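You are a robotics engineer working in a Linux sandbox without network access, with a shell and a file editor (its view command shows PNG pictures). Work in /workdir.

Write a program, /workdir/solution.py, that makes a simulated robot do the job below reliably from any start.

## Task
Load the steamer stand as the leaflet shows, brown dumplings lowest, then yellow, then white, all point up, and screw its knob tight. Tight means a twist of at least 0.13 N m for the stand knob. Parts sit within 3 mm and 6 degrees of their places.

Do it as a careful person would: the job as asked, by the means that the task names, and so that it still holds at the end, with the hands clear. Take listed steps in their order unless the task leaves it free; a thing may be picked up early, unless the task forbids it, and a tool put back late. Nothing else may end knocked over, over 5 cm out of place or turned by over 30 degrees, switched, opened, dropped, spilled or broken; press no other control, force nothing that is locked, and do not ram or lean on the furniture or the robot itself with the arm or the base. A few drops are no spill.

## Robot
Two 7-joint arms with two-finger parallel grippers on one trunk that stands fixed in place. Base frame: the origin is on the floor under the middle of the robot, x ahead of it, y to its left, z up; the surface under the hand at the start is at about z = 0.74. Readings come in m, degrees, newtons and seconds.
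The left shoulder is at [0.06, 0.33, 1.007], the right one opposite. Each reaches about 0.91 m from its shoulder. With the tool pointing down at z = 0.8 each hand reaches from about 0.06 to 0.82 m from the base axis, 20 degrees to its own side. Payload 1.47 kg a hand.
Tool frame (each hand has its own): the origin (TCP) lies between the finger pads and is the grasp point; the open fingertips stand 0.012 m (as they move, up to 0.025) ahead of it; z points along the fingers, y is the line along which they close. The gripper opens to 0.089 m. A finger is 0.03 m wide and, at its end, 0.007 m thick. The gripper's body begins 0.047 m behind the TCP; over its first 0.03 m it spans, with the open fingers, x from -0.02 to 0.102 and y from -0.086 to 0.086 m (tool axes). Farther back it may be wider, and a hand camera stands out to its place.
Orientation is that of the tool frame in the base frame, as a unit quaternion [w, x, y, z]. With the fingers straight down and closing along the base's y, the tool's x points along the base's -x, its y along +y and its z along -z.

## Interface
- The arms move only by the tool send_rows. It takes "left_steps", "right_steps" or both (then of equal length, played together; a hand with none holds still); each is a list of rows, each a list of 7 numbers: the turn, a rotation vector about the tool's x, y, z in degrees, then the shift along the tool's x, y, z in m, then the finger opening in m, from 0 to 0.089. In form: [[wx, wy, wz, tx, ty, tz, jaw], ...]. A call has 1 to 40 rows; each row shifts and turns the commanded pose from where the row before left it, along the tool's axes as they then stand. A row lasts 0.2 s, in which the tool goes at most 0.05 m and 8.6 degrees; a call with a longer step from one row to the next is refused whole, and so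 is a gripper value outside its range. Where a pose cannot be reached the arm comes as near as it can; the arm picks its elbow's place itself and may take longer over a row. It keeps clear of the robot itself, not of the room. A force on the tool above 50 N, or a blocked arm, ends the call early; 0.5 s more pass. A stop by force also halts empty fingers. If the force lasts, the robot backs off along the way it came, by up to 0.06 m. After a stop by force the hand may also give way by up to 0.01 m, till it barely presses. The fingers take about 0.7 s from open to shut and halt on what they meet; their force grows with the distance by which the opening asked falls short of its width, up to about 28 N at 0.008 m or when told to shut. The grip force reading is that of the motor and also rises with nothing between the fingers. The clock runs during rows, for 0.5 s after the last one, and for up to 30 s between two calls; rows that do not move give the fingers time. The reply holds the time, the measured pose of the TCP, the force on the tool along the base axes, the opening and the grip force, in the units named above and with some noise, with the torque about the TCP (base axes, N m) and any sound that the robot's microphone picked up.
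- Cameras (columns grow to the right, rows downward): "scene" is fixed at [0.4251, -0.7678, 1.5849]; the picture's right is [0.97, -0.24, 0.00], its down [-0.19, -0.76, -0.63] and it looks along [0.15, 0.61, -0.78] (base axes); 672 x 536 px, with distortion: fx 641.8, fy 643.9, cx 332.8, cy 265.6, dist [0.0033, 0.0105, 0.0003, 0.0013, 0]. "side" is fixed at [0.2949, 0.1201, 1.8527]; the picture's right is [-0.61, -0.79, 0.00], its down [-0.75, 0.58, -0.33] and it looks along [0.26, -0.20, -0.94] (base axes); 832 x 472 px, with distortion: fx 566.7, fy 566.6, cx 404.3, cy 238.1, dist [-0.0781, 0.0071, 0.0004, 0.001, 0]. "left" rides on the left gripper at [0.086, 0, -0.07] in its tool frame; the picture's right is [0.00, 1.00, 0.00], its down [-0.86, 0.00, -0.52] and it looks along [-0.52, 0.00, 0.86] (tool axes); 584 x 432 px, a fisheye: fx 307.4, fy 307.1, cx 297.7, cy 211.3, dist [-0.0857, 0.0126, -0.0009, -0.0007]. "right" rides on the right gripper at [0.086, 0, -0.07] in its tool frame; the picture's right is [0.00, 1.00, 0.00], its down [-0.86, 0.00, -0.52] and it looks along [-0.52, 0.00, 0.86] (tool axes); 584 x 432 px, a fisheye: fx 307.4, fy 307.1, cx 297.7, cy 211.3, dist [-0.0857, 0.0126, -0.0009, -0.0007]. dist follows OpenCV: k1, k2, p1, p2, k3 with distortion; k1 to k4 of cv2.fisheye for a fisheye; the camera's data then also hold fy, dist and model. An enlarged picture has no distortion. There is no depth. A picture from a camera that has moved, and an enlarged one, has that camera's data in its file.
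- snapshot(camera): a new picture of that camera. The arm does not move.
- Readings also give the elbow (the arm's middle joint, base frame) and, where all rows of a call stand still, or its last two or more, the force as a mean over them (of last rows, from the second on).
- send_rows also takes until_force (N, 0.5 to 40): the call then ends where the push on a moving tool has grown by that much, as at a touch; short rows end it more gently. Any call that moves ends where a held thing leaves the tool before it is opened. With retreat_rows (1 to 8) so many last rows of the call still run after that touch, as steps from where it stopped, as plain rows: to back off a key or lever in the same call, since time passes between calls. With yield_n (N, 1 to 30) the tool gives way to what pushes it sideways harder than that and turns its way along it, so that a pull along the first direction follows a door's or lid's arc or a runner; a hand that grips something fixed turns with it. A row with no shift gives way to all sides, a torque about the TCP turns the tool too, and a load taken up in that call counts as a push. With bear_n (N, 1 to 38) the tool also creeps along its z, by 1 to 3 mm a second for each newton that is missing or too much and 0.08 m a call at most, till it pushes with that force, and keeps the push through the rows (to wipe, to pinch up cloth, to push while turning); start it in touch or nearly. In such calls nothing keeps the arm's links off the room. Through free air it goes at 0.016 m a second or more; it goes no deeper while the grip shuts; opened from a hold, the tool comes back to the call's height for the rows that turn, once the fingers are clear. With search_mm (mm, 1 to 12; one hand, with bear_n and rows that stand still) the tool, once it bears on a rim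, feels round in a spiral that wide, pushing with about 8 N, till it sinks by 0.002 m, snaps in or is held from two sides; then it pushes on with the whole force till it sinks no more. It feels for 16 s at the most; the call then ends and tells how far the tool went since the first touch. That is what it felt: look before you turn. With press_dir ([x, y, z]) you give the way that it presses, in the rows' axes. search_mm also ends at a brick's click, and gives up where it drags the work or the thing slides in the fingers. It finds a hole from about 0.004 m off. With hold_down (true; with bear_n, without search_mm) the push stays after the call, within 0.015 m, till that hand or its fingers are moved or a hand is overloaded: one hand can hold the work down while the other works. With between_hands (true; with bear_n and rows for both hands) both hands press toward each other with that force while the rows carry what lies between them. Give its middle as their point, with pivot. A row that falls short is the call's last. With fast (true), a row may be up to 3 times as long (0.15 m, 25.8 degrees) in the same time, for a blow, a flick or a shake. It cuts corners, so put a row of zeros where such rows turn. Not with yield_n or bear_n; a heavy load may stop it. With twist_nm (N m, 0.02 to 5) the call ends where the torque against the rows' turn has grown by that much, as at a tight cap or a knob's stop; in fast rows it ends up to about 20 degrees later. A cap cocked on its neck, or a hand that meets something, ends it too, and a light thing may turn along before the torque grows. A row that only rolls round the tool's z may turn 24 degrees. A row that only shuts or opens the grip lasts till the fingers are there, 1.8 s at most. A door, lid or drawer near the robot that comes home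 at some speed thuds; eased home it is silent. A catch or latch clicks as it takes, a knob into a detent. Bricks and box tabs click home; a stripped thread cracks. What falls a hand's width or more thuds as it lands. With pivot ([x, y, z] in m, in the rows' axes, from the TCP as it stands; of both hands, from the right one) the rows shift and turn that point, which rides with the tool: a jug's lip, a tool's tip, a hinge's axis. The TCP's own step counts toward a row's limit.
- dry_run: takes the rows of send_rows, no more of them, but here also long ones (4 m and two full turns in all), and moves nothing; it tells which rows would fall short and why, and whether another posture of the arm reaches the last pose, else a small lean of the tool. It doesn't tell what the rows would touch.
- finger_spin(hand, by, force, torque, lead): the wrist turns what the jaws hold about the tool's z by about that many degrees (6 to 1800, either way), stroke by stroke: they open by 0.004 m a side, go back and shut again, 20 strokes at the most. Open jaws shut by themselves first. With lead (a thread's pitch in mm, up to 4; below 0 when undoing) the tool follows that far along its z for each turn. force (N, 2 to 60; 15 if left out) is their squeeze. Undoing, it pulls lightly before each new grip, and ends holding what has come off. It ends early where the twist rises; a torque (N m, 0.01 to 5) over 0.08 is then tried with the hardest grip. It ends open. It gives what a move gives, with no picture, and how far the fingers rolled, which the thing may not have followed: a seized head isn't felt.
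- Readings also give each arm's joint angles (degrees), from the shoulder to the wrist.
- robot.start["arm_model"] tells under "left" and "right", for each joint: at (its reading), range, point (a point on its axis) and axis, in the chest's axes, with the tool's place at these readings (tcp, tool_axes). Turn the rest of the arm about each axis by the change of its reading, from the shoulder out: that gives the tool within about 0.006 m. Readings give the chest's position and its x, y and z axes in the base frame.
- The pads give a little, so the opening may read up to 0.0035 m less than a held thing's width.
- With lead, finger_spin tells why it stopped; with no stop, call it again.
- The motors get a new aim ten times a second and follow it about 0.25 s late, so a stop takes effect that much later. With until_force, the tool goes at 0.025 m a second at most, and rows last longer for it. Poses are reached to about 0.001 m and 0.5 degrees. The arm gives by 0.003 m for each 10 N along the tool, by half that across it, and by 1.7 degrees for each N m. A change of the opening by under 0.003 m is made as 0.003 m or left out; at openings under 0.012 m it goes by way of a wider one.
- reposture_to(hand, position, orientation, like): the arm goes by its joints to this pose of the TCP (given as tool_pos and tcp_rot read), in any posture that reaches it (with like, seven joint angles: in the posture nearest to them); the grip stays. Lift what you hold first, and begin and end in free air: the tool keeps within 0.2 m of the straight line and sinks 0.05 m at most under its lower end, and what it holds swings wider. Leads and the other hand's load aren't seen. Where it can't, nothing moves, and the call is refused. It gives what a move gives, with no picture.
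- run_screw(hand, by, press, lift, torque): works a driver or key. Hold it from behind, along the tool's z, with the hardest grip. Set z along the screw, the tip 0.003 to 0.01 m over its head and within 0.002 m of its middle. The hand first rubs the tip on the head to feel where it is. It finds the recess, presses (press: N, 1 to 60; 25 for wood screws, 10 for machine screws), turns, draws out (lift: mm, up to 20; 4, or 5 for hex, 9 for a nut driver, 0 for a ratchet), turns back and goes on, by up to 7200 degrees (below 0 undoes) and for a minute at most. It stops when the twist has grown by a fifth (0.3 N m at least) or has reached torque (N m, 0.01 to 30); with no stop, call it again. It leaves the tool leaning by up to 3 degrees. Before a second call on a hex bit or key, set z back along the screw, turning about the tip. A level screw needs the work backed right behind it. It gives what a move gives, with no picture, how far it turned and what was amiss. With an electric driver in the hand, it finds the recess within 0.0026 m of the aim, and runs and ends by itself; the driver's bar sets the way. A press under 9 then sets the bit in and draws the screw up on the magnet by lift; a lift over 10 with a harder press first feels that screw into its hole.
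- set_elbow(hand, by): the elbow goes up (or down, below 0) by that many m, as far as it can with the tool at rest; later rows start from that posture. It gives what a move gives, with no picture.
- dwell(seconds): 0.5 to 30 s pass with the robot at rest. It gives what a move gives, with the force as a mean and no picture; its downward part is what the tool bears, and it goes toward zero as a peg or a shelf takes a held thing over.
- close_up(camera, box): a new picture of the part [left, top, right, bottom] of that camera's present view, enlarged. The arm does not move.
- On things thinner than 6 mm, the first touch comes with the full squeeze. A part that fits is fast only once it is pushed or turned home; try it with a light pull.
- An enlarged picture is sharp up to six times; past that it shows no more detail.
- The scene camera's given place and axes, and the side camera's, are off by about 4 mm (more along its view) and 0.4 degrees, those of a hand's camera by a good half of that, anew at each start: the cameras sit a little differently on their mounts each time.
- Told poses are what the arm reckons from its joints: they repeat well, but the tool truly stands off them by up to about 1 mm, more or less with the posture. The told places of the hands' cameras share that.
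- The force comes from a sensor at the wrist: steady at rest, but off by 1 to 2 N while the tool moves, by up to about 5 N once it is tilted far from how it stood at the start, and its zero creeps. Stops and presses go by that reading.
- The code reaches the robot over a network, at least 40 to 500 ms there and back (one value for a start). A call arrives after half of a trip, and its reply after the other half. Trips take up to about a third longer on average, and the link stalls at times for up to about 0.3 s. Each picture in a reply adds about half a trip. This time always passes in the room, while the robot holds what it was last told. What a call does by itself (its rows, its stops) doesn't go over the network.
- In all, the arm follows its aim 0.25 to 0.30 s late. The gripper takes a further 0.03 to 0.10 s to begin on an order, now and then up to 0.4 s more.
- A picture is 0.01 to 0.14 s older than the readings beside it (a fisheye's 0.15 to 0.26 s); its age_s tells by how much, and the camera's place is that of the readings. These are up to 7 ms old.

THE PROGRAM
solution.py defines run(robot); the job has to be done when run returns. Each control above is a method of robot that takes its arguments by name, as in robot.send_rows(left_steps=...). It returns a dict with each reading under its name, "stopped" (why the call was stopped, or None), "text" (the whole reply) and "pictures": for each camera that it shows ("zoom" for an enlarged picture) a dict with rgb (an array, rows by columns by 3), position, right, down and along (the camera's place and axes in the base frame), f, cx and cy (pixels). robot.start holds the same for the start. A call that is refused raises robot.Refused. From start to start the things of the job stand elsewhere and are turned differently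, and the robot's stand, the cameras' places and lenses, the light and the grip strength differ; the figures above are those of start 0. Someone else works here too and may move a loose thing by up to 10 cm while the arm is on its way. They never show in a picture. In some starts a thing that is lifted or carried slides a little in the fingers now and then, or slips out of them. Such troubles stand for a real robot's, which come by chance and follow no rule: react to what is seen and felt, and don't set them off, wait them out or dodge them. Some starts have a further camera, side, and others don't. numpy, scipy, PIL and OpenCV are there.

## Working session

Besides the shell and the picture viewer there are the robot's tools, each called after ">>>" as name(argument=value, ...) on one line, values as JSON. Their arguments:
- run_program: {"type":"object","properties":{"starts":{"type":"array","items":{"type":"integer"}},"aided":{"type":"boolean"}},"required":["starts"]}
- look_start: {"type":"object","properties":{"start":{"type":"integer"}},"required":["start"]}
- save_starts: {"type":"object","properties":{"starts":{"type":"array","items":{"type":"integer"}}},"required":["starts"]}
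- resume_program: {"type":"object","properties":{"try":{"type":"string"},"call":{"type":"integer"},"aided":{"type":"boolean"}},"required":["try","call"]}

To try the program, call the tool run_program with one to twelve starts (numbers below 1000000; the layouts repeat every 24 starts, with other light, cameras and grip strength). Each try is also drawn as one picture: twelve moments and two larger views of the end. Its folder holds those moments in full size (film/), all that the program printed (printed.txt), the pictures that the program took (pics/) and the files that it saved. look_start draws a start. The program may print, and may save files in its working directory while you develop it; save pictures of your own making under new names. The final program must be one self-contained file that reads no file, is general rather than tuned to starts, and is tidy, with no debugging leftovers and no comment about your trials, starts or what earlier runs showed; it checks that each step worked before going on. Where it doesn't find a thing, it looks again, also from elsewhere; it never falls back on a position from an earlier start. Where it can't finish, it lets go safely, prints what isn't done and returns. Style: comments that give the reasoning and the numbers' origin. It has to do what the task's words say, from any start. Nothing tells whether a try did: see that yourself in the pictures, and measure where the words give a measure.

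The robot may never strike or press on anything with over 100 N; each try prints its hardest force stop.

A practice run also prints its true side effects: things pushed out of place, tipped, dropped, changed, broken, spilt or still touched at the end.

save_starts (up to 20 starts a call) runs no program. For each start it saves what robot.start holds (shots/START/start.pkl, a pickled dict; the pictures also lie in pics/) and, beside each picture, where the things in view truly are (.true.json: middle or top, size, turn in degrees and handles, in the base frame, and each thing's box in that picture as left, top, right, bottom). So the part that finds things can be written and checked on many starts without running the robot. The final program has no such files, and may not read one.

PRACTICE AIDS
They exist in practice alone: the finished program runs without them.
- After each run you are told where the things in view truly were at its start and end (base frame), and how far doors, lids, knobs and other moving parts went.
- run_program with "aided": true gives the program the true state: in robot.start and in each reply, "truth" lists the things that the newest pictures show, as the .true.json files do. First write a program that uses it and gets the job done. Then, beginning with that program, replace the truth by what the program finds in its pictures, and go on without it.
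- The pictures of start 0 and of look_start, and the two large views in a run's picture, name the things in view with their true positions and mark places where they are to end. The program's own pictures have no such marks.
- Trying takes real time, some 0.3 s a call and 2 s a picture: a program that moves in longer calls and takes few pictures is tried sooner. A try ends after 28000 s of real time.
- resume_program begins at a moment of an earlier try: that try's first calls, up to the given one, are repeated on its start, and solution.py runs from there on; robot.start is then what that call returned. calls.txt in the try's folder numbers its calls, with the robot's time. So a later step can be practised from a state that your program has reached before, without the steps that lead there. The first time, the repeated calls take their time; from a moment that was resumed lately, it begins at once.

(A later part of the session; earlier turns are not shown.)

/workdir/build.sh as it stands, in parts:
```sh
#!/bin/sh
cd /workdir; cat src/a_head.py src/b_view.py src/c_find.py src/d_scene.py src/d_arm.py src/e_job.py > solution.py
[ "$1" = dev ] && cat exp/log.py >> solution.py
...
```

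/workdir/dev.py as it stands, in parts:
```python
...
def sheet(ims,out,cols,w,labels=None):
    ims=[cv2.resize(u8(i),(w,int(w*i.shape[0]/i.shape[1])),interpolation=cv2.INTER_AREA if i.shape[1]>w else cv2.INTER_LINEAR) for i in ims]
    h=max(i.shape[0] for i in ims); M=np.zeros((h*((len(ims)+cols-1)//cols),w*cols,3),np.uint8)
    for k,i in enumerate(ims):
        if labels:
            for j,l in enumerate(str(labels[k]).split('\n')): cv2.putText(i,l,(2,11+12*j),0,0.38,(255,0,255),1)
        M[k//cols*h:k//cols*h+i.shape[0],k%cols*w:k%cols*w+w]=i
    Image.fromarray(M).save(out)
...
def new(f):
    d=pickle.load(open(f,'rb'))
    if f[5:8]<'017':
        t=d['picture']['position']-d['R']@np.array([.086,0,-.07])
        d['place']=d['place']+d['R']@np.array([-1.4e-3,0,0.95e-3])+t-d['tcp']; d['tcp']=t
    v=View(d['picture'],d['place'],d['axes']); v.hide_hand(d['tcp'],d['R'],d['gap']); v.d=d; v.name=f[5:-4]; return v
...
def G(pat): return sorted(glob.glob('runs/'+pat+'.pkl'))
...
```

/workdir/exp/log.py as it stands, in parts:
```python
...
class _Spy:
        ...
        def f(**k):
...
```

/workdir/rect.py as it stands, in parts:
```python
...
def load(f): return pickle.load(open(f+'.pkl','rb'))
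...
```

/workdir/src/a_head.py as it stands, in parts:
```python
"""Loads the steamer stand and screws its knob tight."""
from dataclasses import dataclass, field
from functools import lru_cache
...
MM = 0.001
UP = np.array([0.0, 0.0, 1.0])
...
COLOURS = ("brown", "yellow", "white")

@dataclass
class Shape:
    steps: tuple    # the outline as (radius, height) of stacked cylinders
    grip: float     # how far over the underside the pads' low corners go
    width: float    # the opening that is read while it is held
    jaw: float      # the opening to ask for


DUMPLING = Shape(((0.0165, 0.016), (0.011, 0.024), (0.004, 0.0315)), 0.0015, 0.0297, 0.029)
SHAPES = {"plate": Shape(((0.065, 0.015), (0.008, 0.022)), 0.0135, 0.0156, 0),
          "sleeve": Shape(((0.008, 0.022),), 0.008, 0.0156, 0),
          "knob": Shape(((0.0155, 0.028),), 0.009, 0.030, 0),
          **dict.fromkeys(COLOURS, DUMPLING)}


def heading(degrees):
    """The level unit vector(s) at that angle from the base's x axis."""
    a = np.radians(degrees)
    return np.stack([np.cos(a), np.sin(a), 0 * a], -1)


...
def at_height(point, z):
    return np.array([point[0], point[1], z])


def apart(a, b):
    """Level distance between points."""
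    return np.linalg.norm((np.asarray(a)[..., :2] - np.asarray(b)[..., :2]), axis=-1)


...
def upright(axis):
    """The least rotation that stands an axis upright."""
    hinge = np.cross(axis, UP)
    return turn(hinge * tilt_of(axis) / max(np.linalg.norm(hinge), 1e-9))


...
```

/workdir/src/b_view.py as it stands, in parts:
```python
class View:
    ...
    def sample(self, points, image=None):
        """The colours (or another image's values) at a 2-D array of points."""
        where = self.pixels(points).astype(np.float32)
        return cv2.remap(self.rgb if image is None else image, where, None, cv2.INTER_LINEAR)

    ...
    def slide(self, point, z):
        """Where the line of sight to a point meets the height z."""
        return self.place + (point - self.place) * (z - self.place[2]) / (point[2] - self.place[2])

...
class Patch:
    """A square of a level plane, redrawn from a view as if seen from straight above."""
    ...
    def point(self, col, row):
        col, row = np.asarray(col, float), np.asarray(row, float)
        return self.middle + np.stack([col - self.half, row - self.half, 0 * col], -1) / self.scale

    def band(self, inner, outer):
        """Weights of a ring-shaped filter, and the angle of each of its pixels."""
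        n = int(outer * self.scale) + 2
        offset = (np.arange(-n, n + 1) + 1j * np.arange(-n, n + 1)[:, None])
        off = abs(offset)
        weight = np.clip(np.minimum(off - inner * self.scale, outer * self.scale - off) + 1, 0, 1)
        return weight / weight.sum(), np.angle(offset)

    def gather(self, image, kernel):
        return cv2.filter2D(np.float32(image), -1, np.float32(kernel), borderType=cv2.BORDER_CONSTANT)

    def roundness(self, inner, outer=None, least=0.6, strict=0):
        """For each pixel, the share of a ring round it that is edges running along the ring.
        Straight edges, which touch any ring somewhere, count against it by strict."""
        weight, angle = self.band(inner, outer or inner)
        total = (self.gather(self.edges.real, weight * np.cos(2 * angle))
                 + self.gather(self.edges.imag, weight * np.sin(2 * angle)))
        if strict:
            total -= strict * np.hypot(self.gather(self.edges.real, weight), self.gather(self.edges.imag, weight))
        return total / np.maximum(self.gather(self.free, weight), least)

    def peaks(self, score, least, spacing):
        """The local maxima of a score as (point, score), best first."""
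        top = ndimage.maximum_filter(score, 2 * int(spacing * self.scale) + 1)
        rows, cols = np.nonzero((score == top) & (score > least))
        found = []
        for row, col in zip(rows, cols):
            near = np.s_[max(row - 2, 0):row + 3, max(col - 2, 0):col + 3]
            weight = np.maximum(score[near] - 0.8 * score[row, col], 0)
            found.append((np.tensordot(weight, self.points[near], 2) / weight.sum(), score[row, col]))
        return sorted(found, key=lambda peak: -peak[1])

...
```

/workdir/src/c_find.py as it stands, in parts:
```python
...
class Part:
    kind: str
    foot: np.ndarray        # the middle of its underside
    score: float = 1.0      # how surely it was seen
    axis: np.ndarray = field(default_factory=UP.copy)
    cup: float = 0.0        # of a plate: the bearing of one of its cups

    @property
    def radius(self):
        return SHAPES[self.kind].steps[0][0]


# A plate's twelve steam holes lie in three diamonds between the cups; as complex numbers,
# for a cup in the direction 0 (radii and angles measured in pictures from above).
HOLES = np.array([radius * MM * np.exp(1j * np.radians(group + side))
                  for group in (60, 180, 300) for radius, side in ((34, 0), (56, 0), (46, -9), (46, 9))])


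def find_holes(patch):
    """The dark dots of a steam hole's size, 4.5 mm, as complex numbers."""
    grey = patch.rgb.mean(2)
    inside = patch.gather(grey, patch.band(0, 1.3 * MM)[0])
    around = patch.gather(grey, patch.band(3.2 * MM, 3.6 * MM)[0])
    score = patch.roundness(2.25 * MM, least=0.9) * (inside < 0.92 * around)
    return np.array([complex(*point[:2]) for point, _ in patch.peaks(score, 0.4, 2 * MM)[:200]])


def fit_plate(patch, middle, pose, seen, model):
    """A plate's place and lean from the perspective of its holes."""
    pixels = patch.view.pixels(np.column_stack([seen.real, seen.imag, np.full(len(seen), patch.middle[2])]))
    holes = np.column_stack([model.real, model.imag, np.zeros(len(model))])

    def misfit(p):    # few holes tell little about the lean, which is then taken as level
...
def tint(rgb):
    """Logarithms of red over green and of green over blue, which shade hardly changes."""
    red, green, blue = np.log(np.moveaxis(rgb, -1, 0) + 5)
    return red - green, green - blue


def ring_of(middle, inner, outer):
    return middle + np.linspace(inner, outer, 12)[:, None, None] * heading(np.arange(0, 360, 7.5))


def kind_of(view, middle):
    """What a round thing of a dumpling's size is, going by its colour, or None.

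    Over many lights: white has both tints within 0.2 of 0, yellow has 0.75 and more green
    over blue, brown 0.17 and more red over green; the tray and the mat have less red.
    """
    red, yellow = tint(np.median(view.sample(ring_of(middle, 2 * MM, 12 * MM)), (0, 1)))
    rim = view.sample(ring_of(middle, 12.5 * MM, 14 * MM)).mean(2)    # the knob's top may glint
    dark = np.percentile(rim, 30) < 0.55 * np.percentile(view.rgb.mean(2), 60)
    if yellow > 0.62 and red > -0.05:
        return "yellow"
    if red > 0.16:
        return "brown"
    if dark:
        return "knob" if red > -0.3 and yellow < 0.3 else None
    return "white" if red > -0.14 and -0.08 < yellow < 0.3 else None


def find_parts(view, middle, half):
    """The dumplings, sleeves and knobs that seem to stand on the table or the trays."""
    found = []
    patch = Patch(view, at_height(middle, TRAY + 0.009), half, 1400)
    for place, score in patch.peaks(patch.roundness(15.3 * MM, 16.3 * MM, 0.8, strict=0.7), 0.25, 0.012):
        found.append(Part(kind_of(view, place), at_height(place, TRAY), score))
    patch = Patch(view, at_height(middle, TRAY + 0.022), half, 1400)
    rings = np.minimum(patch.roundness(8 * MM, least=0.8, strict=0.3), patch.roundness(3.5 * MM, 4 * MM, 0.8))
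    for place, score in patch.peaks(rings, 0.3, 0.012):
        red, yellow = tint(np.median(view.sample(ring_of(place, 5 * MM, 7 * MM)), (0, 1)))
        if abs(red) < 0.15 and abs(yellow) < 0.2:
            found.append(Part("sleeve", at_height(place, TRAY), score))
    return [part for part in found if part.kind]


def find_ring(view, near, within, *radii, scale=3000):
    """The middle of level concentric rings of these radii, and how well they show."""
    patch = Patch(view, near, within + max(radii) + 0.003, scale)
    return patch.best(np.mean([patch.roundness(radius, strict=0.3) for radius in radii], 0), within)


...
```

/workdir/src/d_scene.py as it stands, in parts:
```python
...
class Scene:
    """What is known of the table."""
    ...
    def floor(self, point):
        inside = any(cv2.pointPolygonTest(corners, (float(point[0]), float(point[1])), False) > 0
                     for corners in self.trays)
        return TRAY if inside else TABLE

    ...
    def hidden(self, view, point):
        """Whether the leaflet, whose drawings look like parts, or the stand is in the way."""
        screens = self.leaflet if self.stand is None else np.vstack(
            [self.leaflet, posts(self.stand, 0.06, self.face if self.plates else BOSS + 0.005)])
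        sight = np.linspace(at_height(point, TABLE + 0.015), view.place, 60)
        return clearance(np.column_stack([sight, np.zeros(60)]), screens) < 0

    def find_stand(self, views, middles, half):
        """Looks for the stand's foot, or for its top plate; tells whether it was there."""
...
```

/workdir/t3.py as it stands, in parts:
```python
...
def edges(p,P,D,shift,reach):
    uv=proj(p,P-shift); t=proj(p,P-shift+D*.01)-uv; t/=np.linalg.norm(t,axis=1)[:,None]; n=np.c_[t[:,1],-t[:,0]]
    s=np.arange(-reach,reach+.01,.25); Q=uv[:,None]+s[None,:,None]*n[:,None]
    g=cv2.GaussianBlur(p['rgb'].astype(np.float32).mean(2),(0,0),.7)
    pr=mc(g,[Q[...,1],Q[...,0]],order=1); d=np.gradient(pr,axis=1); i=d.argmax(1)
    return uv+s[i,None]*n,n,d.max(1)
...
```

```bash
cd /workdir; cat exp/log.py m.py dev.py t11.py t12.py exp/m1.py; ls runs; nproc; df -h /workdir | tail -1
```

```text
import pickle as _pk, sys as _sys, time as _tm
_N=[0]; _TAG=['']; _TR=[[]]; _F=open('log.txt','w'); _C=[0,0.0]
def _fmt(x):
    if isinstance(x,Part): return '<%s %s s%.2f tilt%.1f%s%s>'%(x.kind,_fmt(x.foot),x.score,tilt_of(x.axis),' cup%.1f'%x.cup if x.kind=='plate' else '',' c%.2f'%x.clear if hasattr(x,'clear') else '')
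    if isinstance(x,(np.ndarray,list,tuple)): return '['+' '.join(_fmt(v) for v in x)+']'
    if isinstance(x,(float,np.floating)): return '%.4f'%x if abs(x)<2 else '%.1f'%x
    return str(x)[:90]
def _log(*a):
    _F.write('%d %.0fs v%d '%(_C[0],_C[1],_N[0])+' '.join(_fmt(x) for x in a)+'\n'); _F.flush()
def _near(P):
    T=[t for t in _TR[0] if apart(t['centre'],P)<.03 and 'stand'!=t['name'][-5:]]
    return min(T,key=lambda t:np.linalg.norm(np.array(t['centre'])-P)) if T else None
def _jlog(self,*a):
    ex=[]
    for x in a:
        if isinstance(x,Part) and a[0] in('examine','placed','load','knob'):
            c=x.foot+x.axis*SHAPES[x.kind or 'white'].steps[-1][1]/2; t=_near(c)
            ex=['| truth',t['name'],np.round((c-t['centre'])*1e3,1).tolist().__str__(),'tilt',t['tilt']] if t else []
    _log(*a,*ex)
Job.log=_jlog
Job.log_load=lambda self,arm,held,seen:_jlog(self,'load',arm.gap,arm.squeeze,held,seen or held, seen is not None)
_look=Arm.look
def _logged(self,point,half):
    v=_look(self,point,half); _N[0]+=1
    tag=_TAG[0] or _sys._getframe(1).f_code.co_name
    rd={k:x for k,x in self.reply.items() if k not in('pictures','text','truth')}
    _pk.dump(dict(picture=v.picture,place=v.place,axes=v.axes,tcp=self.tcp,R=self.axes,gap=self.gap,read=rd,truth=_TR[0],point=point,half=half,side=self.side,mount=self.mount,load=self.load and dict(vars(self.load))),open('v%03d_%s.pkl'%(_N[0],tag),'wb'))
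    return v
Arm.look=_logged
_ARMS=[]; _ai=Arm.__init__
def _init(s,*a): _ai(s,*a); _ARMS.append(s)
Arm.__init__=_init
class _Spy:
    def __init__(s,r): s.r=r; s.start=r.start; s.Refused=r.Refused
    def __getattr__(s,n):
        def f(**k):
            r=getattr(s.r,n)(**k); _C[0]+=1; _C[1]=r.get('time_s',_C[1])
            if n in('close_up','snapshot'): _TR[0]=r.get('truth',[])
            if r.get('stopped') and 'as much as was asked' not in r['stopped']: _log('STOPPED',r['stopped'][:90],r['stopped'][90:180])
            for a in _ARMS:
                if a.load and n=='send_rows' and r.get('truth'):
                    w,x,y,z=r[a.side+'_tcp_rot']; R=Rotation.from_quat([x,y,z,w]).as_matrix(); t=np.array(r[a.side+'_tool_pos'])
                    c=t+R@(a.load.foot+a.load.axis*SHAPES[a.load.kind].steps[-1][1]/2)
                    T=[u for u in r['truth'] if a.load.kind in u['name'] and 'stand' not in u['name']]
                    if T:
                        u=min(T,key=lambda u:np.linalg.norm(u['centre']-c)); e=(u['centre']-c)*1e3
                        if np.linalg.norm(e)>3.5 or u['tilt']>5: _log('SLID',a.load.kind,np.round(e).tolist().__str__(),'tilt',u['tilt'],'at',t,r[a.side+'_finger_gap'],r[a.side+'_finger_force'])
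            for key in r:
                if 'sound' in key or 'heard' in key or 'short' in key: _F.write('%d KEY %s %s %s\n'%(_C[0],key,r['text'][:330].replace('\n',';') if n=='dry_run' else r[key],[_fmt(np.round(a.joints)) for a in _ARMS] if n=='dry_run' else ''))
            return r
        return f
def _mis(self):
    _log('MISHAP',_sys.exc_info()[1],[a.reply['text'][-300:].replace('\n',';') for a in self.arms if 0])
Job.on_mishap=_mis
_run=run
def run(robot):
    try: _run(_Spy(robot))
    finally: _log('END cpu %.0f'%_tm.process_time())
from dev import *
RINGS={'d':((12,0),(15.8,6),(14.8,14),(9,21),(1,31.5)),'sleeve':((8,0),(8,22)),'knob':((14.7,0),(14.7,23),(12,28))}
BORE={'d':((),()),'sleeve':((4.5,),(4.5,)),'knob':((3.5,),())}
def slide(v,P,z): return v.place+(P-v.place)*(z-v.place[2])/(P[...,2:]-v.place[2])
CIRC=heading(np.arange(0,360,10))
def rings(kind,mid,axis,R=None):
    R=np.array(RINGS[kind] if R is None else R)*MM; H=np.array(RINGS[kind])[-1,1]*MM
    return mid+(R[:,0,None,None]*CIRC+(R[:,1,None,None]-H/2)*UP)@upright(axis if axis[2]>-1 else axis+1e-9)
def rest(kind,xy,z,axis):
    return at_height(xy,z-rings(kind,np.zeros(3),axis)[...,2].min())
def stencil(p,kind,mid,axis,blur=.35):
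    n=int(.028*p.scale); im=np.zeros((2*n+1,2*n+1),np.uint8); v=p.view; z=p.middle[2]; c=slide(v,mid,z)
    def fill(P,s): cv2.fillConvexPoly(im,cv2.convexHull(np.int32(np.round(((slide(v,P.reshape(-1,3),z)-c)[:,:2]*p.scale+n)*16))),s,cv2.LINE_8,4)
    R=rings(kind,mid,axis)
    for k in range(len(R)-1): fill(R[k:k+2],120)
    top=int((v.place-mid)@axis>0)
    if not(kind=='d' and top): fill(R[-top],200)
    for r in BORE[kind][top]: fill(rings(kind,mid,axis,[(r,RINGS[kind][-top][1])]),80)
    f=cv2.GaussianBlur(np.float32(im),(0,0),max(blur*MM*p.scale,.6)); s=np.gradient(f,axis=1)+1j*np.gradient(f,axis=0)
    k=s**2/(abs(s)+1e-6); return k/abs(k).sum(),c-mid
def likeness(p,kind,mid,axis,strict=.5,least=.7,blur=.35):
    k,off=stencil(p,kind,mid,axis,blur); w=abs(k)
    t=p.gather(p.edges.real,k.real)+p.gather(p.edges.imag,k.imag)
    if strict: t-=strict*np.hypot(p.gather(p.edges.real,w),p.gather(p.edges.imag,w))
    t/=np.maximum(p.gather(p.free,w),least)
    return ndimage.shift(t,-off[1::-1]*p.scale,order=1)
def ax(h,t): return heading(h)*np.sin(np.radians(t))+UP*np.cos(np.radians(t))
def overlay(v,kind,mid,axis,half=.03):
    p=Patch(v,mid,half,4000); k,_=stencil(p,kind,mid,axis,.1); im=np.sqrt(p.rgb.clip(0)/255)*270; n=k.shape[0]//2; h=p.half
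    im[h-n:h+n+1,h-n:h+n+1][abs(k)>.55*abs(k).max()*.55]=(255,0,0); return im
import pickle,glob,sys
from PIL import Image
for f in ['a_head','b_view','c_find','d_scene']:
    try: exec(open(f'/workdir/src/{f}.py').read())
    except FileNotFoundError: pass
def q2R(q): return Rotation.from_quat([q[1],q[2],q[3],q[0]]).as_matrix()
def mount_of(pic,rd,h):
    R=q2R(rd[h+'_tcp_rot']); M=R.T@camera_axes(pic); told=R.T@(pic['position']-rd[h+'_tool_pos'])
    return fit_mount(View(pic,told,M),rd[h+'_finger_gap']),M,told
def mkview(pic,rd,h,mt):
    A=camera_axes(pic); R=A@mt[1].T; t=np.array(rd[h+'_tool_pos'])
    v=View(pic,t+R@mt[0],A); v.hide_hand(t,R,rd[h+'_finger_gap']); v.read=rd; v.R=R; v.t=t; return v
_m={}
def old(name,start=0):
    p=pickle.load(open(name+'.pkl','rb')); rd=p['read']
    h=min(('left','right'),key=lambda h:np.linalg.norm(p['position']-rd[h+'_tool_pos']))
    if (start,h) not in _m:
        st=pickle.load(open(f'/workdir/shots/{start}/start.pkl','rb')); _m[start,h]=mount_of(st['pictures'][h],st,h)
    return mkview(p,rd,h,_m[start,h])
def u8(a,lo=None,hi=None):
    a=np.asarray(a,float)
    if a.ndim==2: a=np.repeat(((a-(lo if lo is not None else a.min()))/((hi if hi is not None else a.max())-(lo if lo is not None else a.min())))[...,None]*255,3,2)
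    return np.clip(a,0,255).astype(np.uint8)
def sheet(ims,out,cols,w,labels=None):
    ims=[cv2.resize(u8(i),(w,int(w*i.shape[0]/i.shape[1])),interpolation=cv2.INTER_AREA if i.shape[1]>w else cv2.INTER_LINEAR) for i in ims]
    h=max(i.shape[0] for i in ims); M=np.zeros((h*((len(ims)+cols-1)//cols),w*cols,3),np.uint8)
    for k,i in enumerate(ims):
        if labels:
            for j,l in enumerate(str(labels[k]).split('\n')): cv2.putText(i,l,(2,11+12*j),0,0.38,(255,0,255),1)
        M[k//cols*h:k//cols*h+i.shape[0],k%cols*w:k%cols*w+w]=i
    Image.fromarray(M).save(out)
np.set_printoptions(precision=4,suppress=True,linewidth=200)
def new(f):
    d=pickle.load(open(f,'rb'))
    if f[5:8]<'017':
        t=d['picture']['position']-d['R']@np.array([.086,0,-.07])
        d['place']=d['place']+d['R']@np.array([-1.4e-3,0,0.95e-3])+t-d['tcp']; d['tcp']=t
    v=View(d['picture'],d['place'],d['axes']); v.hide_hand(d['tcp'],d['R'],d['gap']); v.d=d; v.name=f[5:-4]; return v
def truth(v,n): return [t for t in v.d['truth'] if n in t['name']]
def G(pat): return sorted(glob.glob('runs/'+pat+'.pkl'))
def scatter(groups,xl,yl,xr,yr,S=520):
    im=np.full((S,S,3),255,np.uint8); f=lambda x,y:(int((x-xr[0])/(xr[1]-xr[0])*S),int(S-(y-yr[0])/(yr[1]-yr[0])*S))
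    for x in np.linspace(*xr,11): cv2.line(im,f(x,yr[0]),f(x,yr[1]),(225,225,225)); cv2.putText(im,'%.2g'%round(x,3),(f(x,0)[0],S-4),0,.35,(0,0,0))
    for y in np.linspace(*yr,11): cv2.line(im,f(xr[0],y),f(xr[1],y),(225,225,225)); cv2.putText(im,'%.2g'%round(y,3),(0,f(0,y)[1]),0,.35,(0,0,0))
    for X,Y,col,m in groups:
        for x,y in zip(X,Y): cv2.drawMarker(im,f(x,y),col,cv2.MARKER_TILTED_CROSS,7) if m else cv2.circle(im,f(x,y),2,col,-1)
    cv2.putText(im,f'x:{xl} y:{yl}',(40,14),0,.5,(255,0,0)); return im
from m import *
import time
ims=[];L=[]
F=G('031_start*/v*hover')
for f in F:
    v=new(f); t=min(v.d['truth'],key=lambda t:apart(t['centre'],v.d['point']))
    if apart(t['centre'],v.d['point'])>.01: continue
    kind='d' if 'dump' in t['name'] else 'sleeve'; z=t['foot_top_z'][0]; z=TRAY if t['centre'][2]>(.753 if kind=='d' else .750) else TABLE
    V=[v,new(f.replace('hover','high').replace(f[-13:-10],'%03d'%(int(f[-13:-10])-1)))]
    P=[Patch(u,at_height(t['centre'],z+.013),.04,2000) for u in V]
    res=[]
    for tl in ((0,59,99,130) if kind=='d' else (0,90)):
        for h in (range(0,360,15) if tl else [0]):
            a=ax(h,tl); m=rest(kind,t['centre'],z,a); S=[likeness(p,kind,m,a) for p in P]
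            res.append((P[0].best(S[0],.01),P[0].best((S[0]+S[1])/2,.01),P[0].best(S[1],.01),tl,h,m[2]))
    s=''
    for j in (0,2,1):
        b=max(res,key=lambda r:r[j][1]); o=max([r for r in res if abs(wrap(r[4]-b[4],360 if kind=='d' else 180))>35 or r[3]==0 if r is not b],key=lambda r:r[j][1])
        s+='t%d h%d %.2f/%.2f\n'%(b[3],b[4],b[j][1],o[j][1])
    ims.append(overlay(v,kind,at_height(b[1][0],b[5]),ax(b[4],b[3]))); L.append(s+'true t%d %s'%(t['tilt'],np.round((b[1][0]-t['centre'])[:2]*1e3)))
sheet(ims,'o.png',6,220,L)
from m import *
def star(view, band, within=0.010):
    patch = Patch(view, band, within + 0.012, 4000)
    grey = np.log(cv2.GaussianBlur(patch.rgb.sum(2), (0, 0), 0.8) + 20)
    body = np.float32(apart(patch.points, band) < 0.014) * patch.free
    steps = np.arange(-within, within, 0.4 * MM)
    tries = np.stack(np.meshgrid(steps, steps), -1).reshape(-1, 1, 2)
    A=np.arange(0,365,5); D=[];W=[]
    for radius in np.arange(3, 11, 0.5) * MM:
        where = np.float32((tries + radius * heading(A)[:, :2]) * patch.scale + patch.half)
        inside = cv2.remap(body, where, None, cv2.INTER_LINEAR); W.append(inside[:, 1:] * inside[:, :-1])
        D.append(np.clip(np.diff(cv2.remap(grey, where, None, cv2.INTER_LINEAR), axis=1), -0.15, 0.15))
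    D=np.array(D);W=np.array(W)
    prof=(D*W).sum(0)/(W.sum(0)+3); sharp=np.sqrt((prof**2).sum(1)); k=sharp.argmax()
    coh=(prof**2*(W.sum(0)+3)).sum(1)/(D**2*W).sum((0,2))
    n9=abs(np.abs(prof)@np.exp(9j*np.radians(A[:-1]))); n18=abs(np.abs(prof)@np.exp(18j*np.radians(A[:-1])))
    flat=np.abs(prof[k]).sum()**2/(prof[k]**2).sum()/72
    st=-patch.roundness(3*MM,10*MM,strict=0)
    c=patch.best(st,.004)
    return np.linalg.norm(tries[k]),sharp[k]/np.percentile(sharp,90),coh[k],np.linalg.norm(tries[coh.argmax()]),coh.max(),c[1],apart(c[0],band)
R=[]
for f in G('02[67]_start*/v*examine')+G('019_start*/v*examine')+G('031_start*/v*hover'):
    v=new(f); T=v.d['truth']
    if not T: continue
    t=min(T,key=lambda t:apart(t['centre'],v.d['point']))
    if apart(t['centre'],v.d['point'])>.008 or 'dump' not in t['name']: continue
    m=np.array(t['centre']); p=Patch(v,m-.006*UP,.035,2500); c,s=p.best(likeness(p,'d',m,UP),.012)
    R.append((t['tilt']>5,t['name'][0],s,*star(v,c),*( (c-m)[:2]*1e3),v.name))
for g in (0,1):
  for col in 'byw':
    X=np.array([r[2:-1] for r in R if r[0]==g and r[1]==col]); X[:,[1,4,7]]*=1e3
    print(g,col,len(X)); print(np.round(np.percentile(X,[0,50,100],axis=0),2))

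def run(robot):
    try: run2(robot)
    except Mishap as e: print(e)
def run2(robot):
    r=_Spy(robot); job=Job(r); arm=job.right
    for a in job.arms: a.calibrate(robot.start["pictures"][a.side])
    for a in job.arms: a.move((at_height(a.tcp,1.1),a.axes)); a.reposture(*job.parked(a))
    job.survey(); S=job.scene
    def T(): return arm.reply.get('truth') or robot.start['truth']
    L=job.left; job.use(L)
    for n in range(8):
        t=[t for t in (L.reply.get('truth') or robot.start['truth']) if 'plate' in t['name']]; t=t[n%len(t)]
        if t['tilt']>3: continue
        c=np.array(t['centre']); az=bearing(c-L.shoulder); L.jaw=.03
        pose=corner_pose(c+.0025*UP,az,.0156); L.move((at_height(L.tcp,.86),L.axes),moved(pose,.05*UP))
        if not L.move(pose,step=.01,until_force=4): L.move(moved(pose,.05*UP)); continue
        L.grip(0); off=c-L.tcp; t0=L.reply['time_s']; tl=0
        for k,d in enumerate([(0,0,.04),(0,-.05,.04),(0,-.05,.15),(0,0,.04)]*3):
            ok=L.move(moved(pose,np.array(d)),step=.015)
            u=min([u for u in L.reply['truth'] if 'plate' in u['name']],key=lambda u:np.linalg.norm(u['centre']-L.tcp-off)); e=(u['centre']-L.tcp-off)*1e3
            if not ok or np.linalg.norm(e)>1.8 or abs(u['tilt']-tl)>1: _log('PLATE',n,k,L.reply['time_s']-t0,str(np.round(e)),u['tilt'],L.gap); off=u['centre']-L.tcp; tl=u['tilt']
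            if L.gap<.01: break
        else: L.move((at_height(pose[0],c[2]-off[2]+.001),pose[1]),step=.015)
        L.grip(.03); L.move((at_height(L.tcp,.86),L.axes))
    T0=robot.start['truth']; rng=np.random.default_rng(int(T0[0]['centre'][0]*1000))
    K={645:(.648,-.454),551:(.7405,-.4128)}.get(int(round(T0[0]['centre'][0]*1000)))
    kn=[p for p in S.parts if p.kind=='knob']
    K=K or (kn[0].foot[:2] if kn else None)
    todo=[('knob',np.array([*K,0]))] if K is not None else []
    for name,c in (('sleeve',2),('brown',3),('white',2),('yellow',1)):
        todo+=[(name,np.array(t['centre'])) for t in T0 if name in t['name']][:c]
    spots=[]
    for kind,c in todo:
        foot=at_height(c,S.floor(c)); sh=SHAPES[kind]; az=bearing(foot-arm.shoulder)
        job.use(arm); arm.jaw=sh.width+.015
        pose=corner_pose(foot+.003*UP-.004*heading(az),az,sh.width,55)
        job.travel(arm,moved(pose,.06*UP))
        if kind!='knob' and min(apart(t['centre'],c) for t in T())>.004: continue
        if not arm.move(pose,step=.01,until_force=4): arm.move(moved(pose,.05*UP)); continue
        arm.grip(sh.jaw); arm.send([[0,0,0,0,0,0,sh.jaw]]*2); mid=arm.axes.T@(foot+.013*UP-arm.tcp)
        for _ in range(3000):
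            P=np.array([rng.uniform(.48,.72),rng.uniform(-.54,.05),.775]); R=tool_axes(bearing(P-arm.shoulder)+rng.uniform(-70,70),-25)
            if arm.strain((P+.09*UP,R))>.7: continue
            if all(apart(P,t['centre'])>(.14 if 'stand' in t['name'] or 'plate' in t['name'] else .065) for t in T()) and all(apart(P,s)>.08 for s in spots) and clearance(np.array([[*P,0.05]]),S.leaflet)>.04: break
        spots.append(P)
        arm.move(moved(pose,.08*UP),(P-R@mid+.07*UP,R),(P-R@mid,R))
        arm.grip(sh.width+.02); arm.move(moved(arm.pose,.06*UP)); _log('mess',kind,P)
    job.park(arm); _TAG[0]='mess'; job.survey()
    todo=[np.array(t['centre']) for t in T() if t['tilt']>30 and t['centre'][2]>.74]+([spots[0]] if K is not None else [])
    for k,c in enumerate(todo):
        c=at_height(c,.755); az=bearing(c-arm.shoulder); job.use(arm); arm.jaw=.07
        _TAG[0]='high'; job.travel(arm,(at_height(c-.04*heading(az),.95),tool_axes(az,35))); arm.look(c,.1)
        _TAG[0]='hover'; arm.move(corner_pose(c+.05*UP,az,.03)); arm.look(c,.06)
    job.park(arm)
001_start0
004_start0
005_start0
006_start0
007_start0
008_start0
009_start0
010_start0
011_start0
012_start0
013_start0
014_start1
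014_start4
015_start4
016_start0
016_start26
016_start3
016_start32
016_start33
016_start35
016_start37
016_start38
016_start5
016_start6
017_start35
018_start24
018_start26
019_start24
019_start26
019_start27
019_start33
020_start33
021_start33
022_start26
022_start27
022_start33
023_start26
023_start33
024_start26
024_start27
024_start33
025_start26
025_start29
025_start33
026_start26
026_start28
026_start29
026_start30
026_start31
026_start33
027_start24
027_start25
027_start26
027_start27
027_start28
027_start29
028_start24
028_start27
028_start29
029_start24
029_start25
029_start28
029_start29
030_start24
030_start27
030_start30
030_start31
031_start24
031_start27
031_start28
031_start29
032_start24
032_start29
2
/dev/vda        252G  4.4G   77G   6% /
```

View /workdir/start0/pics/000_scene.png

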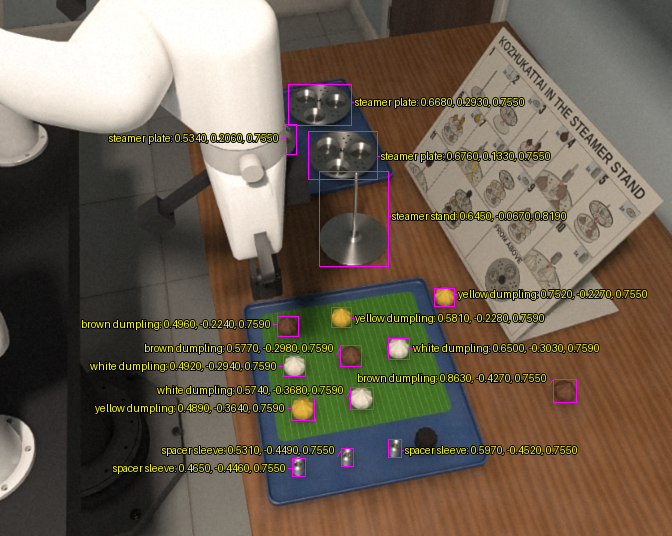

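```bash
cd /workdir; ls runs/027_start27 | head -80 | tr '\n' ' '; echo; ls runs/031_start24 | tr '\n' ' '; echo; python3 -c "
from dev import *
v=new(G('031_start24/v*mess')[0]); print(v.rgb.shape, v.d['truth'][:3])
F=G('031_start24/v*mess'); sheet([new(f).rgb for f in F],'o.png',4,400,[f[-14:] for f in F])"
```

```text
calls.txt film film.png log.txt pics printed.txt solution.py v001_survey.pkl v002_survey.pkl v003_survey.pkl v004_survey.pkl v005_survey.pkl v006_survey.pkl v007_survey.pkl v008_survey.pkl v009_survey.pkl v010_survey.pkl v011_examine.pkl v012_see_load.pkl v013_thread.pkl v014_examine.pkl v015_see_stack.pkl v016_see_stack.pkl v017_examine.pkl v018_see_stack.pkl v019_see_stack.pkl v020_examine.pkl v021_survey.pkl v022_survey.pkl v023_survey.pkl v024_survey.pkl v025_see_stack.pkl v026_see_stack.pkl v027_examine.pkl v028_see_load.pkl v029_thread.pkl v030_examine.pkl v031_see_load.pkl v032_thread.pkl v033_examine.pkl v034_see_stack.pkl v035_see_stack.pkl v036_examine.pkl v037_see_stack.pkl v038_see_stack.pkl v039_examine.pkl v040_see_stack.pkl v041_see_stack.pkl v042_examine.pkl v043_see_load.pkl v044_thread.pkl v045_examine.pkl v046_see_load.pkl v047_thread.pkl v048_examine.pkl v049_see_stack.pkl v050_survey.pkl v051_survey.pkl v052_survey.pkl v053_survey.pkl v054_see_stack.pkl v055_see_stack.pkl v056_examine.pkl v057_survey.pkl v058_survey.pkl v059_survey.pkl v060_survey.pkl v061_see_stack.pkl v062_see_stack.pkl v063_examine.pkl v064_see_stack.pkl v065_see_stack.pkl v066_examine.pkl v067_see_load.pkl v068_thread.pkl v069_examine.pkl v070_see_load.pkl v071_thread.pkl v072_tighten.pkl 
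calls.txt film film.png log.txt pics printed.txt solution.py v001_survey.pkl v002_survey.pkl v003_survey.pkl v004_survey.pkl v005_survey.pkl v006_survey.pkl v007_survey.pkl v008_survey.pkl v009_survey.pkl v010_survey.pkl v011_mess.pkl v012_mess.pkl v013_mess.pkl v014_mess.pkl v015_mess.pkl v016_mess.pkl v017_mess.pkl v018_mess.pkl v019_mess.pkl v020_mess.pkl v021_high.pkl v022_hover.pkl v023_high.pkl v024_hover.pkl v025_high.pkl v026_hover.pkl v027_high.pkl v028_hover.pkl v029_high.pkl v030_hover.pkl v031_high.pkl v032_hover.pkl v033_high.pkl v034_hover.pkl v035_high.pkl v036_hover.pkl v037_high.pkl v038_hover.pkl 
(584, 584, 3) [{'name': 'steamer stand', 'centre': [0.645, -0.067, 0.819], 'size': [0.12, 0.12, 0.159], 'yaw': -99.0, 'tilt': 0, 'foot_top_z': [0.74, 0.899]}, {'name': 'steamer plate', 'centre': [0.536, 0.207, 0.755], 'size': [0.131, 0.129, 0.022], 'yaw': -88.0, 'tilt': 0, 'foot_top_z': [0.744, 0.766]}, {'name': 'brown dumpling', 'centre': [0.507, -0.092, 0.751], 'size': [0.032, 0.032, 0.031], 'yaw': 140.0, 'tilt': 130, 'foot_top_z': [0.725, 0.777]}]
```

View /workdir/o.png

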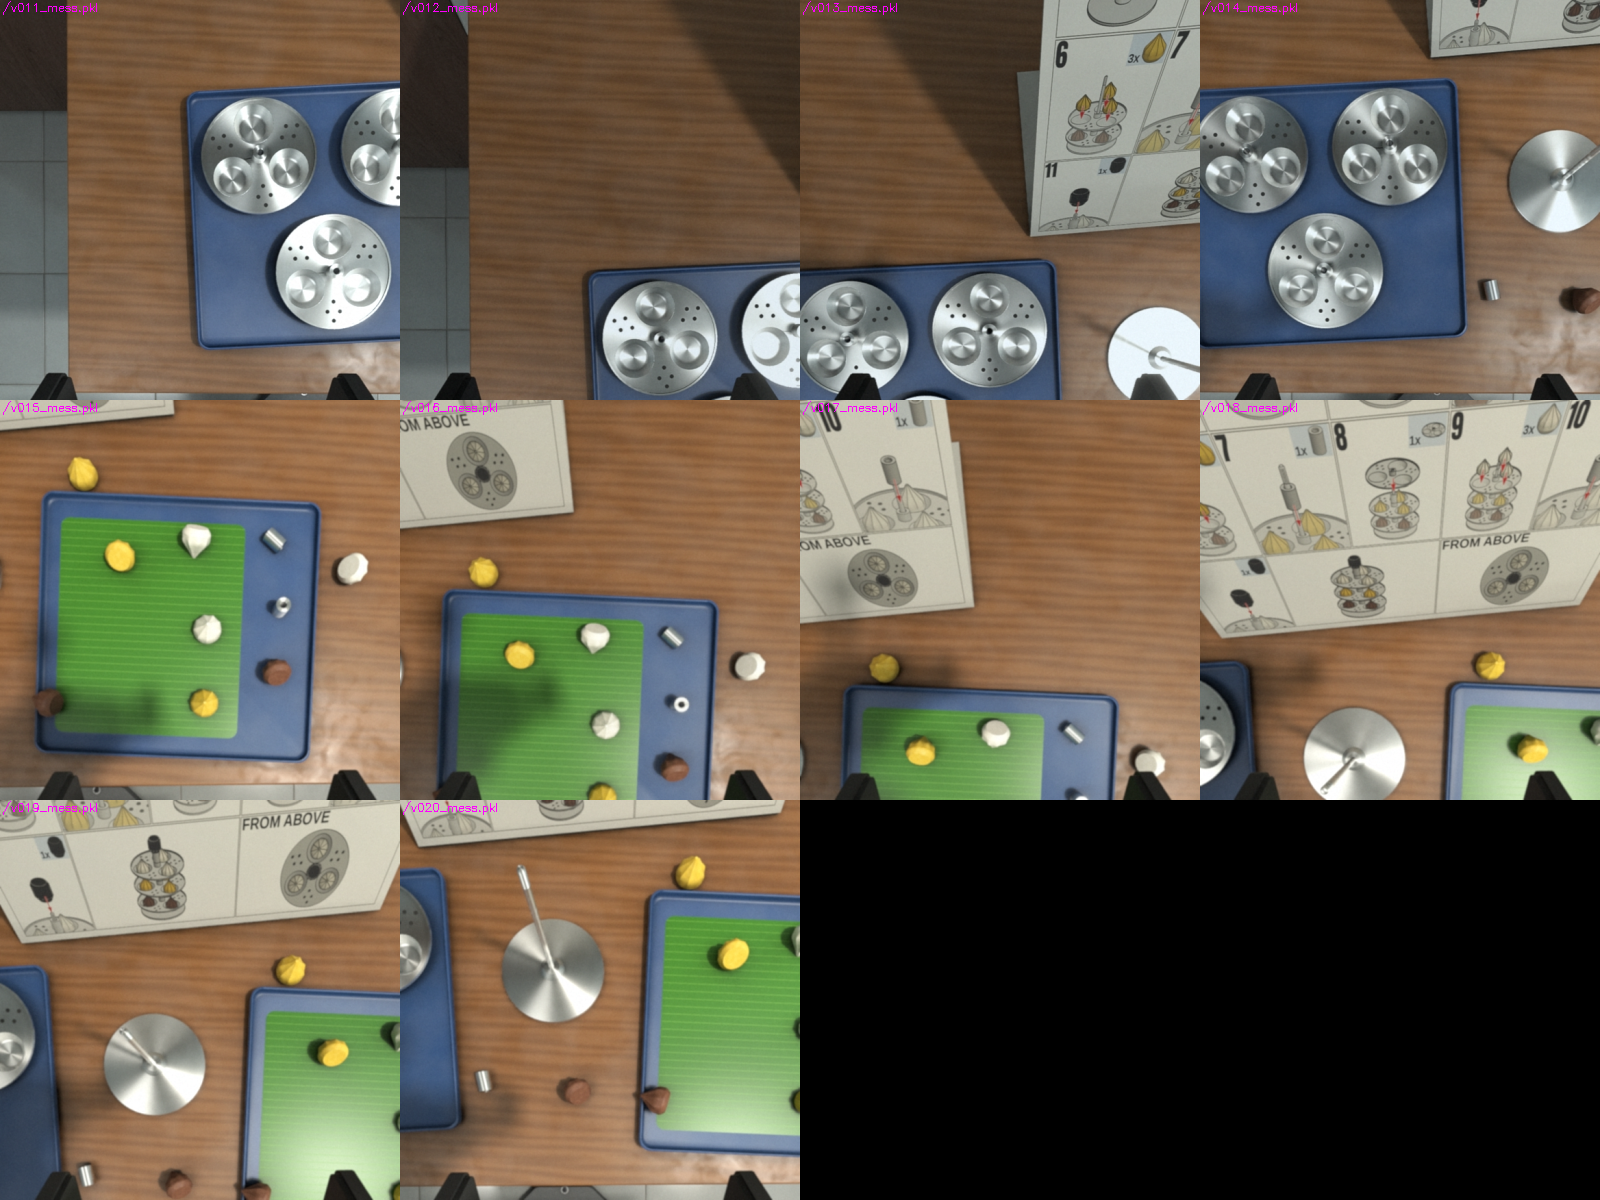

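```bash
cd /workdir; cp -r src old/src2; python3 - <<'E'
import re
s=open('src/a_head.py').read()
s=s.replace("from dataclasses import dataclass, field","from dataclasses import dataclass, field, replace")
a=s.index("@dataclass\nclass Shape"); b=s.index("def heading")
s=s[:a]+'''@dataclass
class Shape:
    profile: tuple  # the outline as (radius, height) in mm, from the underside up
    grip: float     # how far over the underside the pads' low corners go
    width: float    # the opening that is read while it is held
    jaw: float      # the opening to ask for


# A dumpling is widest 6 mm over its underside and narrows from there on, so the pads have to
# reach below that. An opening of 29 mm holds it with 1 to 3 N, well under the 7 N that dent.
DUMPLING = Shape(((12, 0), (15.8, 6), (14.8, 14), (9, 21), (1, 31.5)), 0.0015, 0.0297, 0.029)
SHAPES = {"plate": Shape(((65, 0), (65, 15), (8, 15), (8, 22)), 0.0135, 0.0156, 0),    # held by its hub
          "sleeve": Shape(((8, 0), (8, 22)), 0.006, 0.0156, 0),
          "knob": Shape(((14.7, 0), (14.7, 23), (12, 28)), 0.008, 0.030, 0),
          **dict.fromkeys(COLOURS, DUMPLING)}


'''+s[b:]
open('src/a_head.py','w').write(s)

s=open('src/c_find.py').read()
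a=s.index("    @property\n    def radius"); b=s.index("# A plate's twelve")
s=s[:a]+'''    @property
    def shape(self):
        return SHAPES[self.kind]

    @property
    def radius(self):
        return max(self.shape.profile)[0] * MM

    @property
    def middle(self):
        return self.foot + self.shape.profile[-1][1] / 2 * MM * self.axis

    def rings(self, profile=None):
        """Points on the circles of its outline, or on others given as (radius, height) in mm."""
        radius, height = np.transpose(profile or self.shape.profile)[..., None, None] * MM
        return self.foot + (radius * heading(np.arange(0, 360, 10)) + height * UP) @ upright(self.axis)


def resting(kind, place, axis=UP):
    """A part with its middle over place and its lowest point at that height."""
    part = Part(kind, np.zeros(3), axis=axis)
    return replace(part, foot=place - at_height(part.middle, part.rings()[..., 2].min()))


'''+s[b:]
a=s.index("def ring_of"); b=s.index("def find_ring")
s=s[:a]+'''def ring_of(middle, inner, outer):
    return middle + np.linspace(inner, outer, 12)[:, None, None] * heading(np.arange(0, 360, 7.5))


def likeness(patch, part):
    """For each pixel: how well the patch's edges fit a drawing of the part that is shifted
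    as far as that pixel lies from the middle, and how much of the drawing is in sight."""
    half = int(0.032 * patch.scale)
    drawing = np.zeros((2 * half + 1, 2 * half + 1), np.uint8)

    def fill(points, shade):
        flat = patch.view.slide(points.reshape(-1, 3), patch.middle[2]) - patch.middle
        corners = np.int32(np.round((flat[:, :2] * patch.scale + half) * 16))    # in 16ths of a pixel
        cv2.fillConvexPoly(drawing, cv2.convexHull(corners), shade, cv2.LINE_8, 4)

    rings = part.rings()
    for k in range(len(rings) - 1):
        fill(rings[k:k + 2], 120)
    end = -1 if (patch.view.place - part.middle) @ part.axis > 0 else 0    # the end that shows
    fill(rings[end], 200)
    if part.kind == "sleeve" or (part.kind == "knob" and end == 0):
        fill(part.rings([(4.2, part.shape.profile[end][1])]), 80)    # the bore
    smooth = cv2.GaussianBlur(np.float32(drawing), (0, 0), max(0.35 * MM * patch.scale, 0.6))
    slope = np.gradient(smooth, axis=1) + 1j * np.gradient(smooth, axis=0)
    weight = abs(slope) / abs(slope).sum()
    return patch.agreement(weight, np.angle(slope), strict=0.5), patch.gather(patch.free, weight)


def match(patches, guess, within, least=0.7):
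    """The places near guess at which such a part shows in these patches of one plane, as
    parts, the likeliest first. Less than least of a whole drawing in sight lowers the score."""
    fit, shown = np.sum([likeness(patch, guess) for patch in patches], 0)
    middle = patches[0].middle
    return [replace(guess, foot=guess.foot + place - middle, score=score)
            for place, score in patches[0].peaks(fit / np.maximum(shown, least), 0, 0.004)
            if abs(place - middle).max() < within]


def colours_of(views, part):
    """A part's two tints, and its brightness against that of its surroundings."""
    found = []
    for view in views:
        disc = ring_of(part.middle, 2 * MM, 0.75 * part.radius)
        if view.sample(disc, view.free).mean() > 0.5:
            rgb = view.sample(disc)[view.sample(disc, view.free) > 0]
            found.append([*tint(np.median(rgb, 0)), *(np.percentile(rgb.mean(1), (30, 80)) / np.percentile(view.rgb.mean(2), 60))])
    return np.median(found, 0) if found else np.full(4, np.nan)


'''+s[b:]
open('src/c_find.py','w').write(s)

s=open('src/b_view.py').read()
s=s.replace("return self.place + (point - self.place) * (z - self.place[2]) / (point[2] - self.place[2])","return self.place + (point - self.place) * (z - self.place[2]) / (point[..., 2:] - self.place[2])")
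a=s.index("    def roundness"); b=s.index("    def peaks")
s=s[:a]+'''    def agreement(self, weight, angle, strict):
        """For each pixel, how far the edges under a filter face the way of its angles.
        Straight edges, which touch any outline somewhere, count against it by strict."""
        total = (self.gather(self.edges.real, weight * np.cos(2 * angle))
                 + self.gather(self.edges.imag, weight * np.sin(2 * angle)))
        return total - strict * np.hypot(self.gather(self.edges.real, weight), self.gather(self.edges.imag, weight))

    def roundness(self, inner, outer=None, least=0.6, strict=0):
        """For each pixel, the share of a ring round it that is edges running along the ring."""
        weight, angle = self.band(inner, outer or inner)
        return self.agreement(weight, angle, strict) / np.maximum(self.gather(self.free, weight), least)

'''+s[b:]
open('src/b_view.py','w').write(s)
E
cat > t20.py <<'E'
from dev import *
import time,os
sets={}
for d in sorted(glob.glob('runs/0*')):
    F=sorted(glob.glob(d+'/v0*_survey.pkl'))[:10]
    if len(F)==10 and F[-1][-14:-11]=='010' and d[5:8]>='018': sets.setdefault(d.split('start')[1],F)
for d in sorted(glob.glob('runs/031*')):
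    F=sorted(glob.glob(d+'/v0*_mess.pkl'))
    if len(F)==10: sets['m'+d.split('start')[1]]=F
print(list(sets)); print(G('016_start3/*')[:30])
pickle.dump(sets,open('sets.pkl','wb'))
E
python3 t20.py
```

```text
['24', '26', '27', '33', '28', '29', '30', '31', '25', 'm24', 'm27', 'm29']
['runs/016_start3/v001_survey.pkl', 'runs/016_start3/v002_survey.pkl', 'runs/016_start3/v003_survey.pkl', 'runs/016_start3/v004_survey.pkl', 'runs/016_start3/v005_survey.pkl', 'runs/016_start3/v006_survey.pkl', 'runs/016_start3/v007_survey.pkl', 'runs/016_start3/v008_survey.pkl', 'runs/016_start3/v009_plate.pkl', 'runs/016_start3/v010_plate.pkl', 'runs/016_start3/v011_stand.pkl', 'runs/016_start3/v012_stand2.pkl', 'runs/016_start3/v013_tip.pkl', 'runs/016_start3/v014_brown.pkl', 'runs/016_start3/v015_brown.pkl', 'runs/016_start3/v016_yellow.pkl', 'runs/016_start3/v017_white.pkl', 'runs/016_start3/v018_sleeve.pkl']
```

```bash
cd /workdir; cat > t21.py <<'E'
from dev import *
import time
sets=pickle.load(open('sets.pkl','rb'))
for s in ('3','5','6','32','35','37','38'): sets[s]=G(f'016_start{s}/v*survey')
out={}
for name,F in sets.items():
    V=[new(f) for f in F]; t0=time.time(); S=Scene(V); mids=[v.d['point'] for v in V]; S.find_stand(V,mids,.24)
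    T={}
    for v in V:
        for t in v.d['truth']: T[t['name'],tuple(np.round(t['centre'],2))]=t
    found=[]
    for x,y in product(np.arange(S.bounds[0][0]+.03,S.bounds[1][0],.06),np.arange(S.bounds[0][1]+.03,S.bounds[1][1],.06)):
        place=np.array([x,y,0]); place[2]=S.floor(place)
        vs=[v for v in V if v.sample(ring_of(place,0,.04),v.free).mean()>.3 and not S.hidden(v,place)]
        vs=sorted(vs,key=lambda v:apart(v.place,place))[:4]
        if not vs: continue
        P=[Patch(v,place+.013*UP,.06,1400) for v in vs]
        for kind in ('white','sleeve','knob'):
            for p in match(P,resting(kind,place),.031,1.4):
                if p.score>.08: found.append((p.kind,p.foot,p.score,colours_of(vs,p),len(vs)))
    out[name]=(found,list(T.values()),S.bounds,S.stand); print(name,len(found),round(time.time()-t0),S.bounds.ravel(),flush=True)
pickle.dump(out,open('t21.pkl','wb'))
E
python3 t21.py
```

```text
24 723 39 [ 0.392 -0.594  1.062  0.586]
26 631 37 [ 0.44  -0.528  1.05   0.59 ]
27 798 35 [ 0.38  -0.588  1.062  0.568]
33 626 33 [ 0.416 -0.53   1.06   0.598]
28 656 36 [ 0.39  -0.516  1.058  0.598]
29 689 37 [ 0.392 -0.476  1.056  0.592]
30 572 37 [ 0.444 -0.53   1.06   0.598]
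31 612 36 [ 0.392 -0.478  1.056  0.598]
25 699 39 [ 0.392 -0.528  1.056  0.594]
m24 692 39 [ 0.392 -0.594  1.06   0.586]
m27 820 36 [ 0.38  -0.588  1.058  0.568]
m29 709 37 [ 0.392  -0.52    1.056   0.5923]
3 503 29 [ 0.382 -0.596  1.064  0.57 ]
5 709 33 [ 0.392 -0.478  1.064  0.602]
6 687 33 [ 0.442 -0.562  1.062  0.598]
32 677 34 [ 0.392 -0.582  1.064  0.598]
Still running in the background as job /tmp/bash_jobs.1000/9aef747baa4a (pid 6576).
```

```bash
cd /workdir; cat /tmp/bash_jobs.1000/9aef747baa4a/rc; tail -4 /tmp/bash_jobs.1000/9aef747baa4a/stdout; ls -la t21.pkl; pgrep -af t21
```

```text
0
32 677 34 [ 0.392 -0.582  1.064  0.598]
35 653 34 [ 0.444 -0.572  1.064  0.598]
37 644 33 [ 0.392 -0.58   1.064  0.6  ]
38 600 32 [ 0.442 -0.598  1.062  0.592]
-rw-r--r-- 1 agent agent 1800243 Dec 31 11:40 t21.pkl
```

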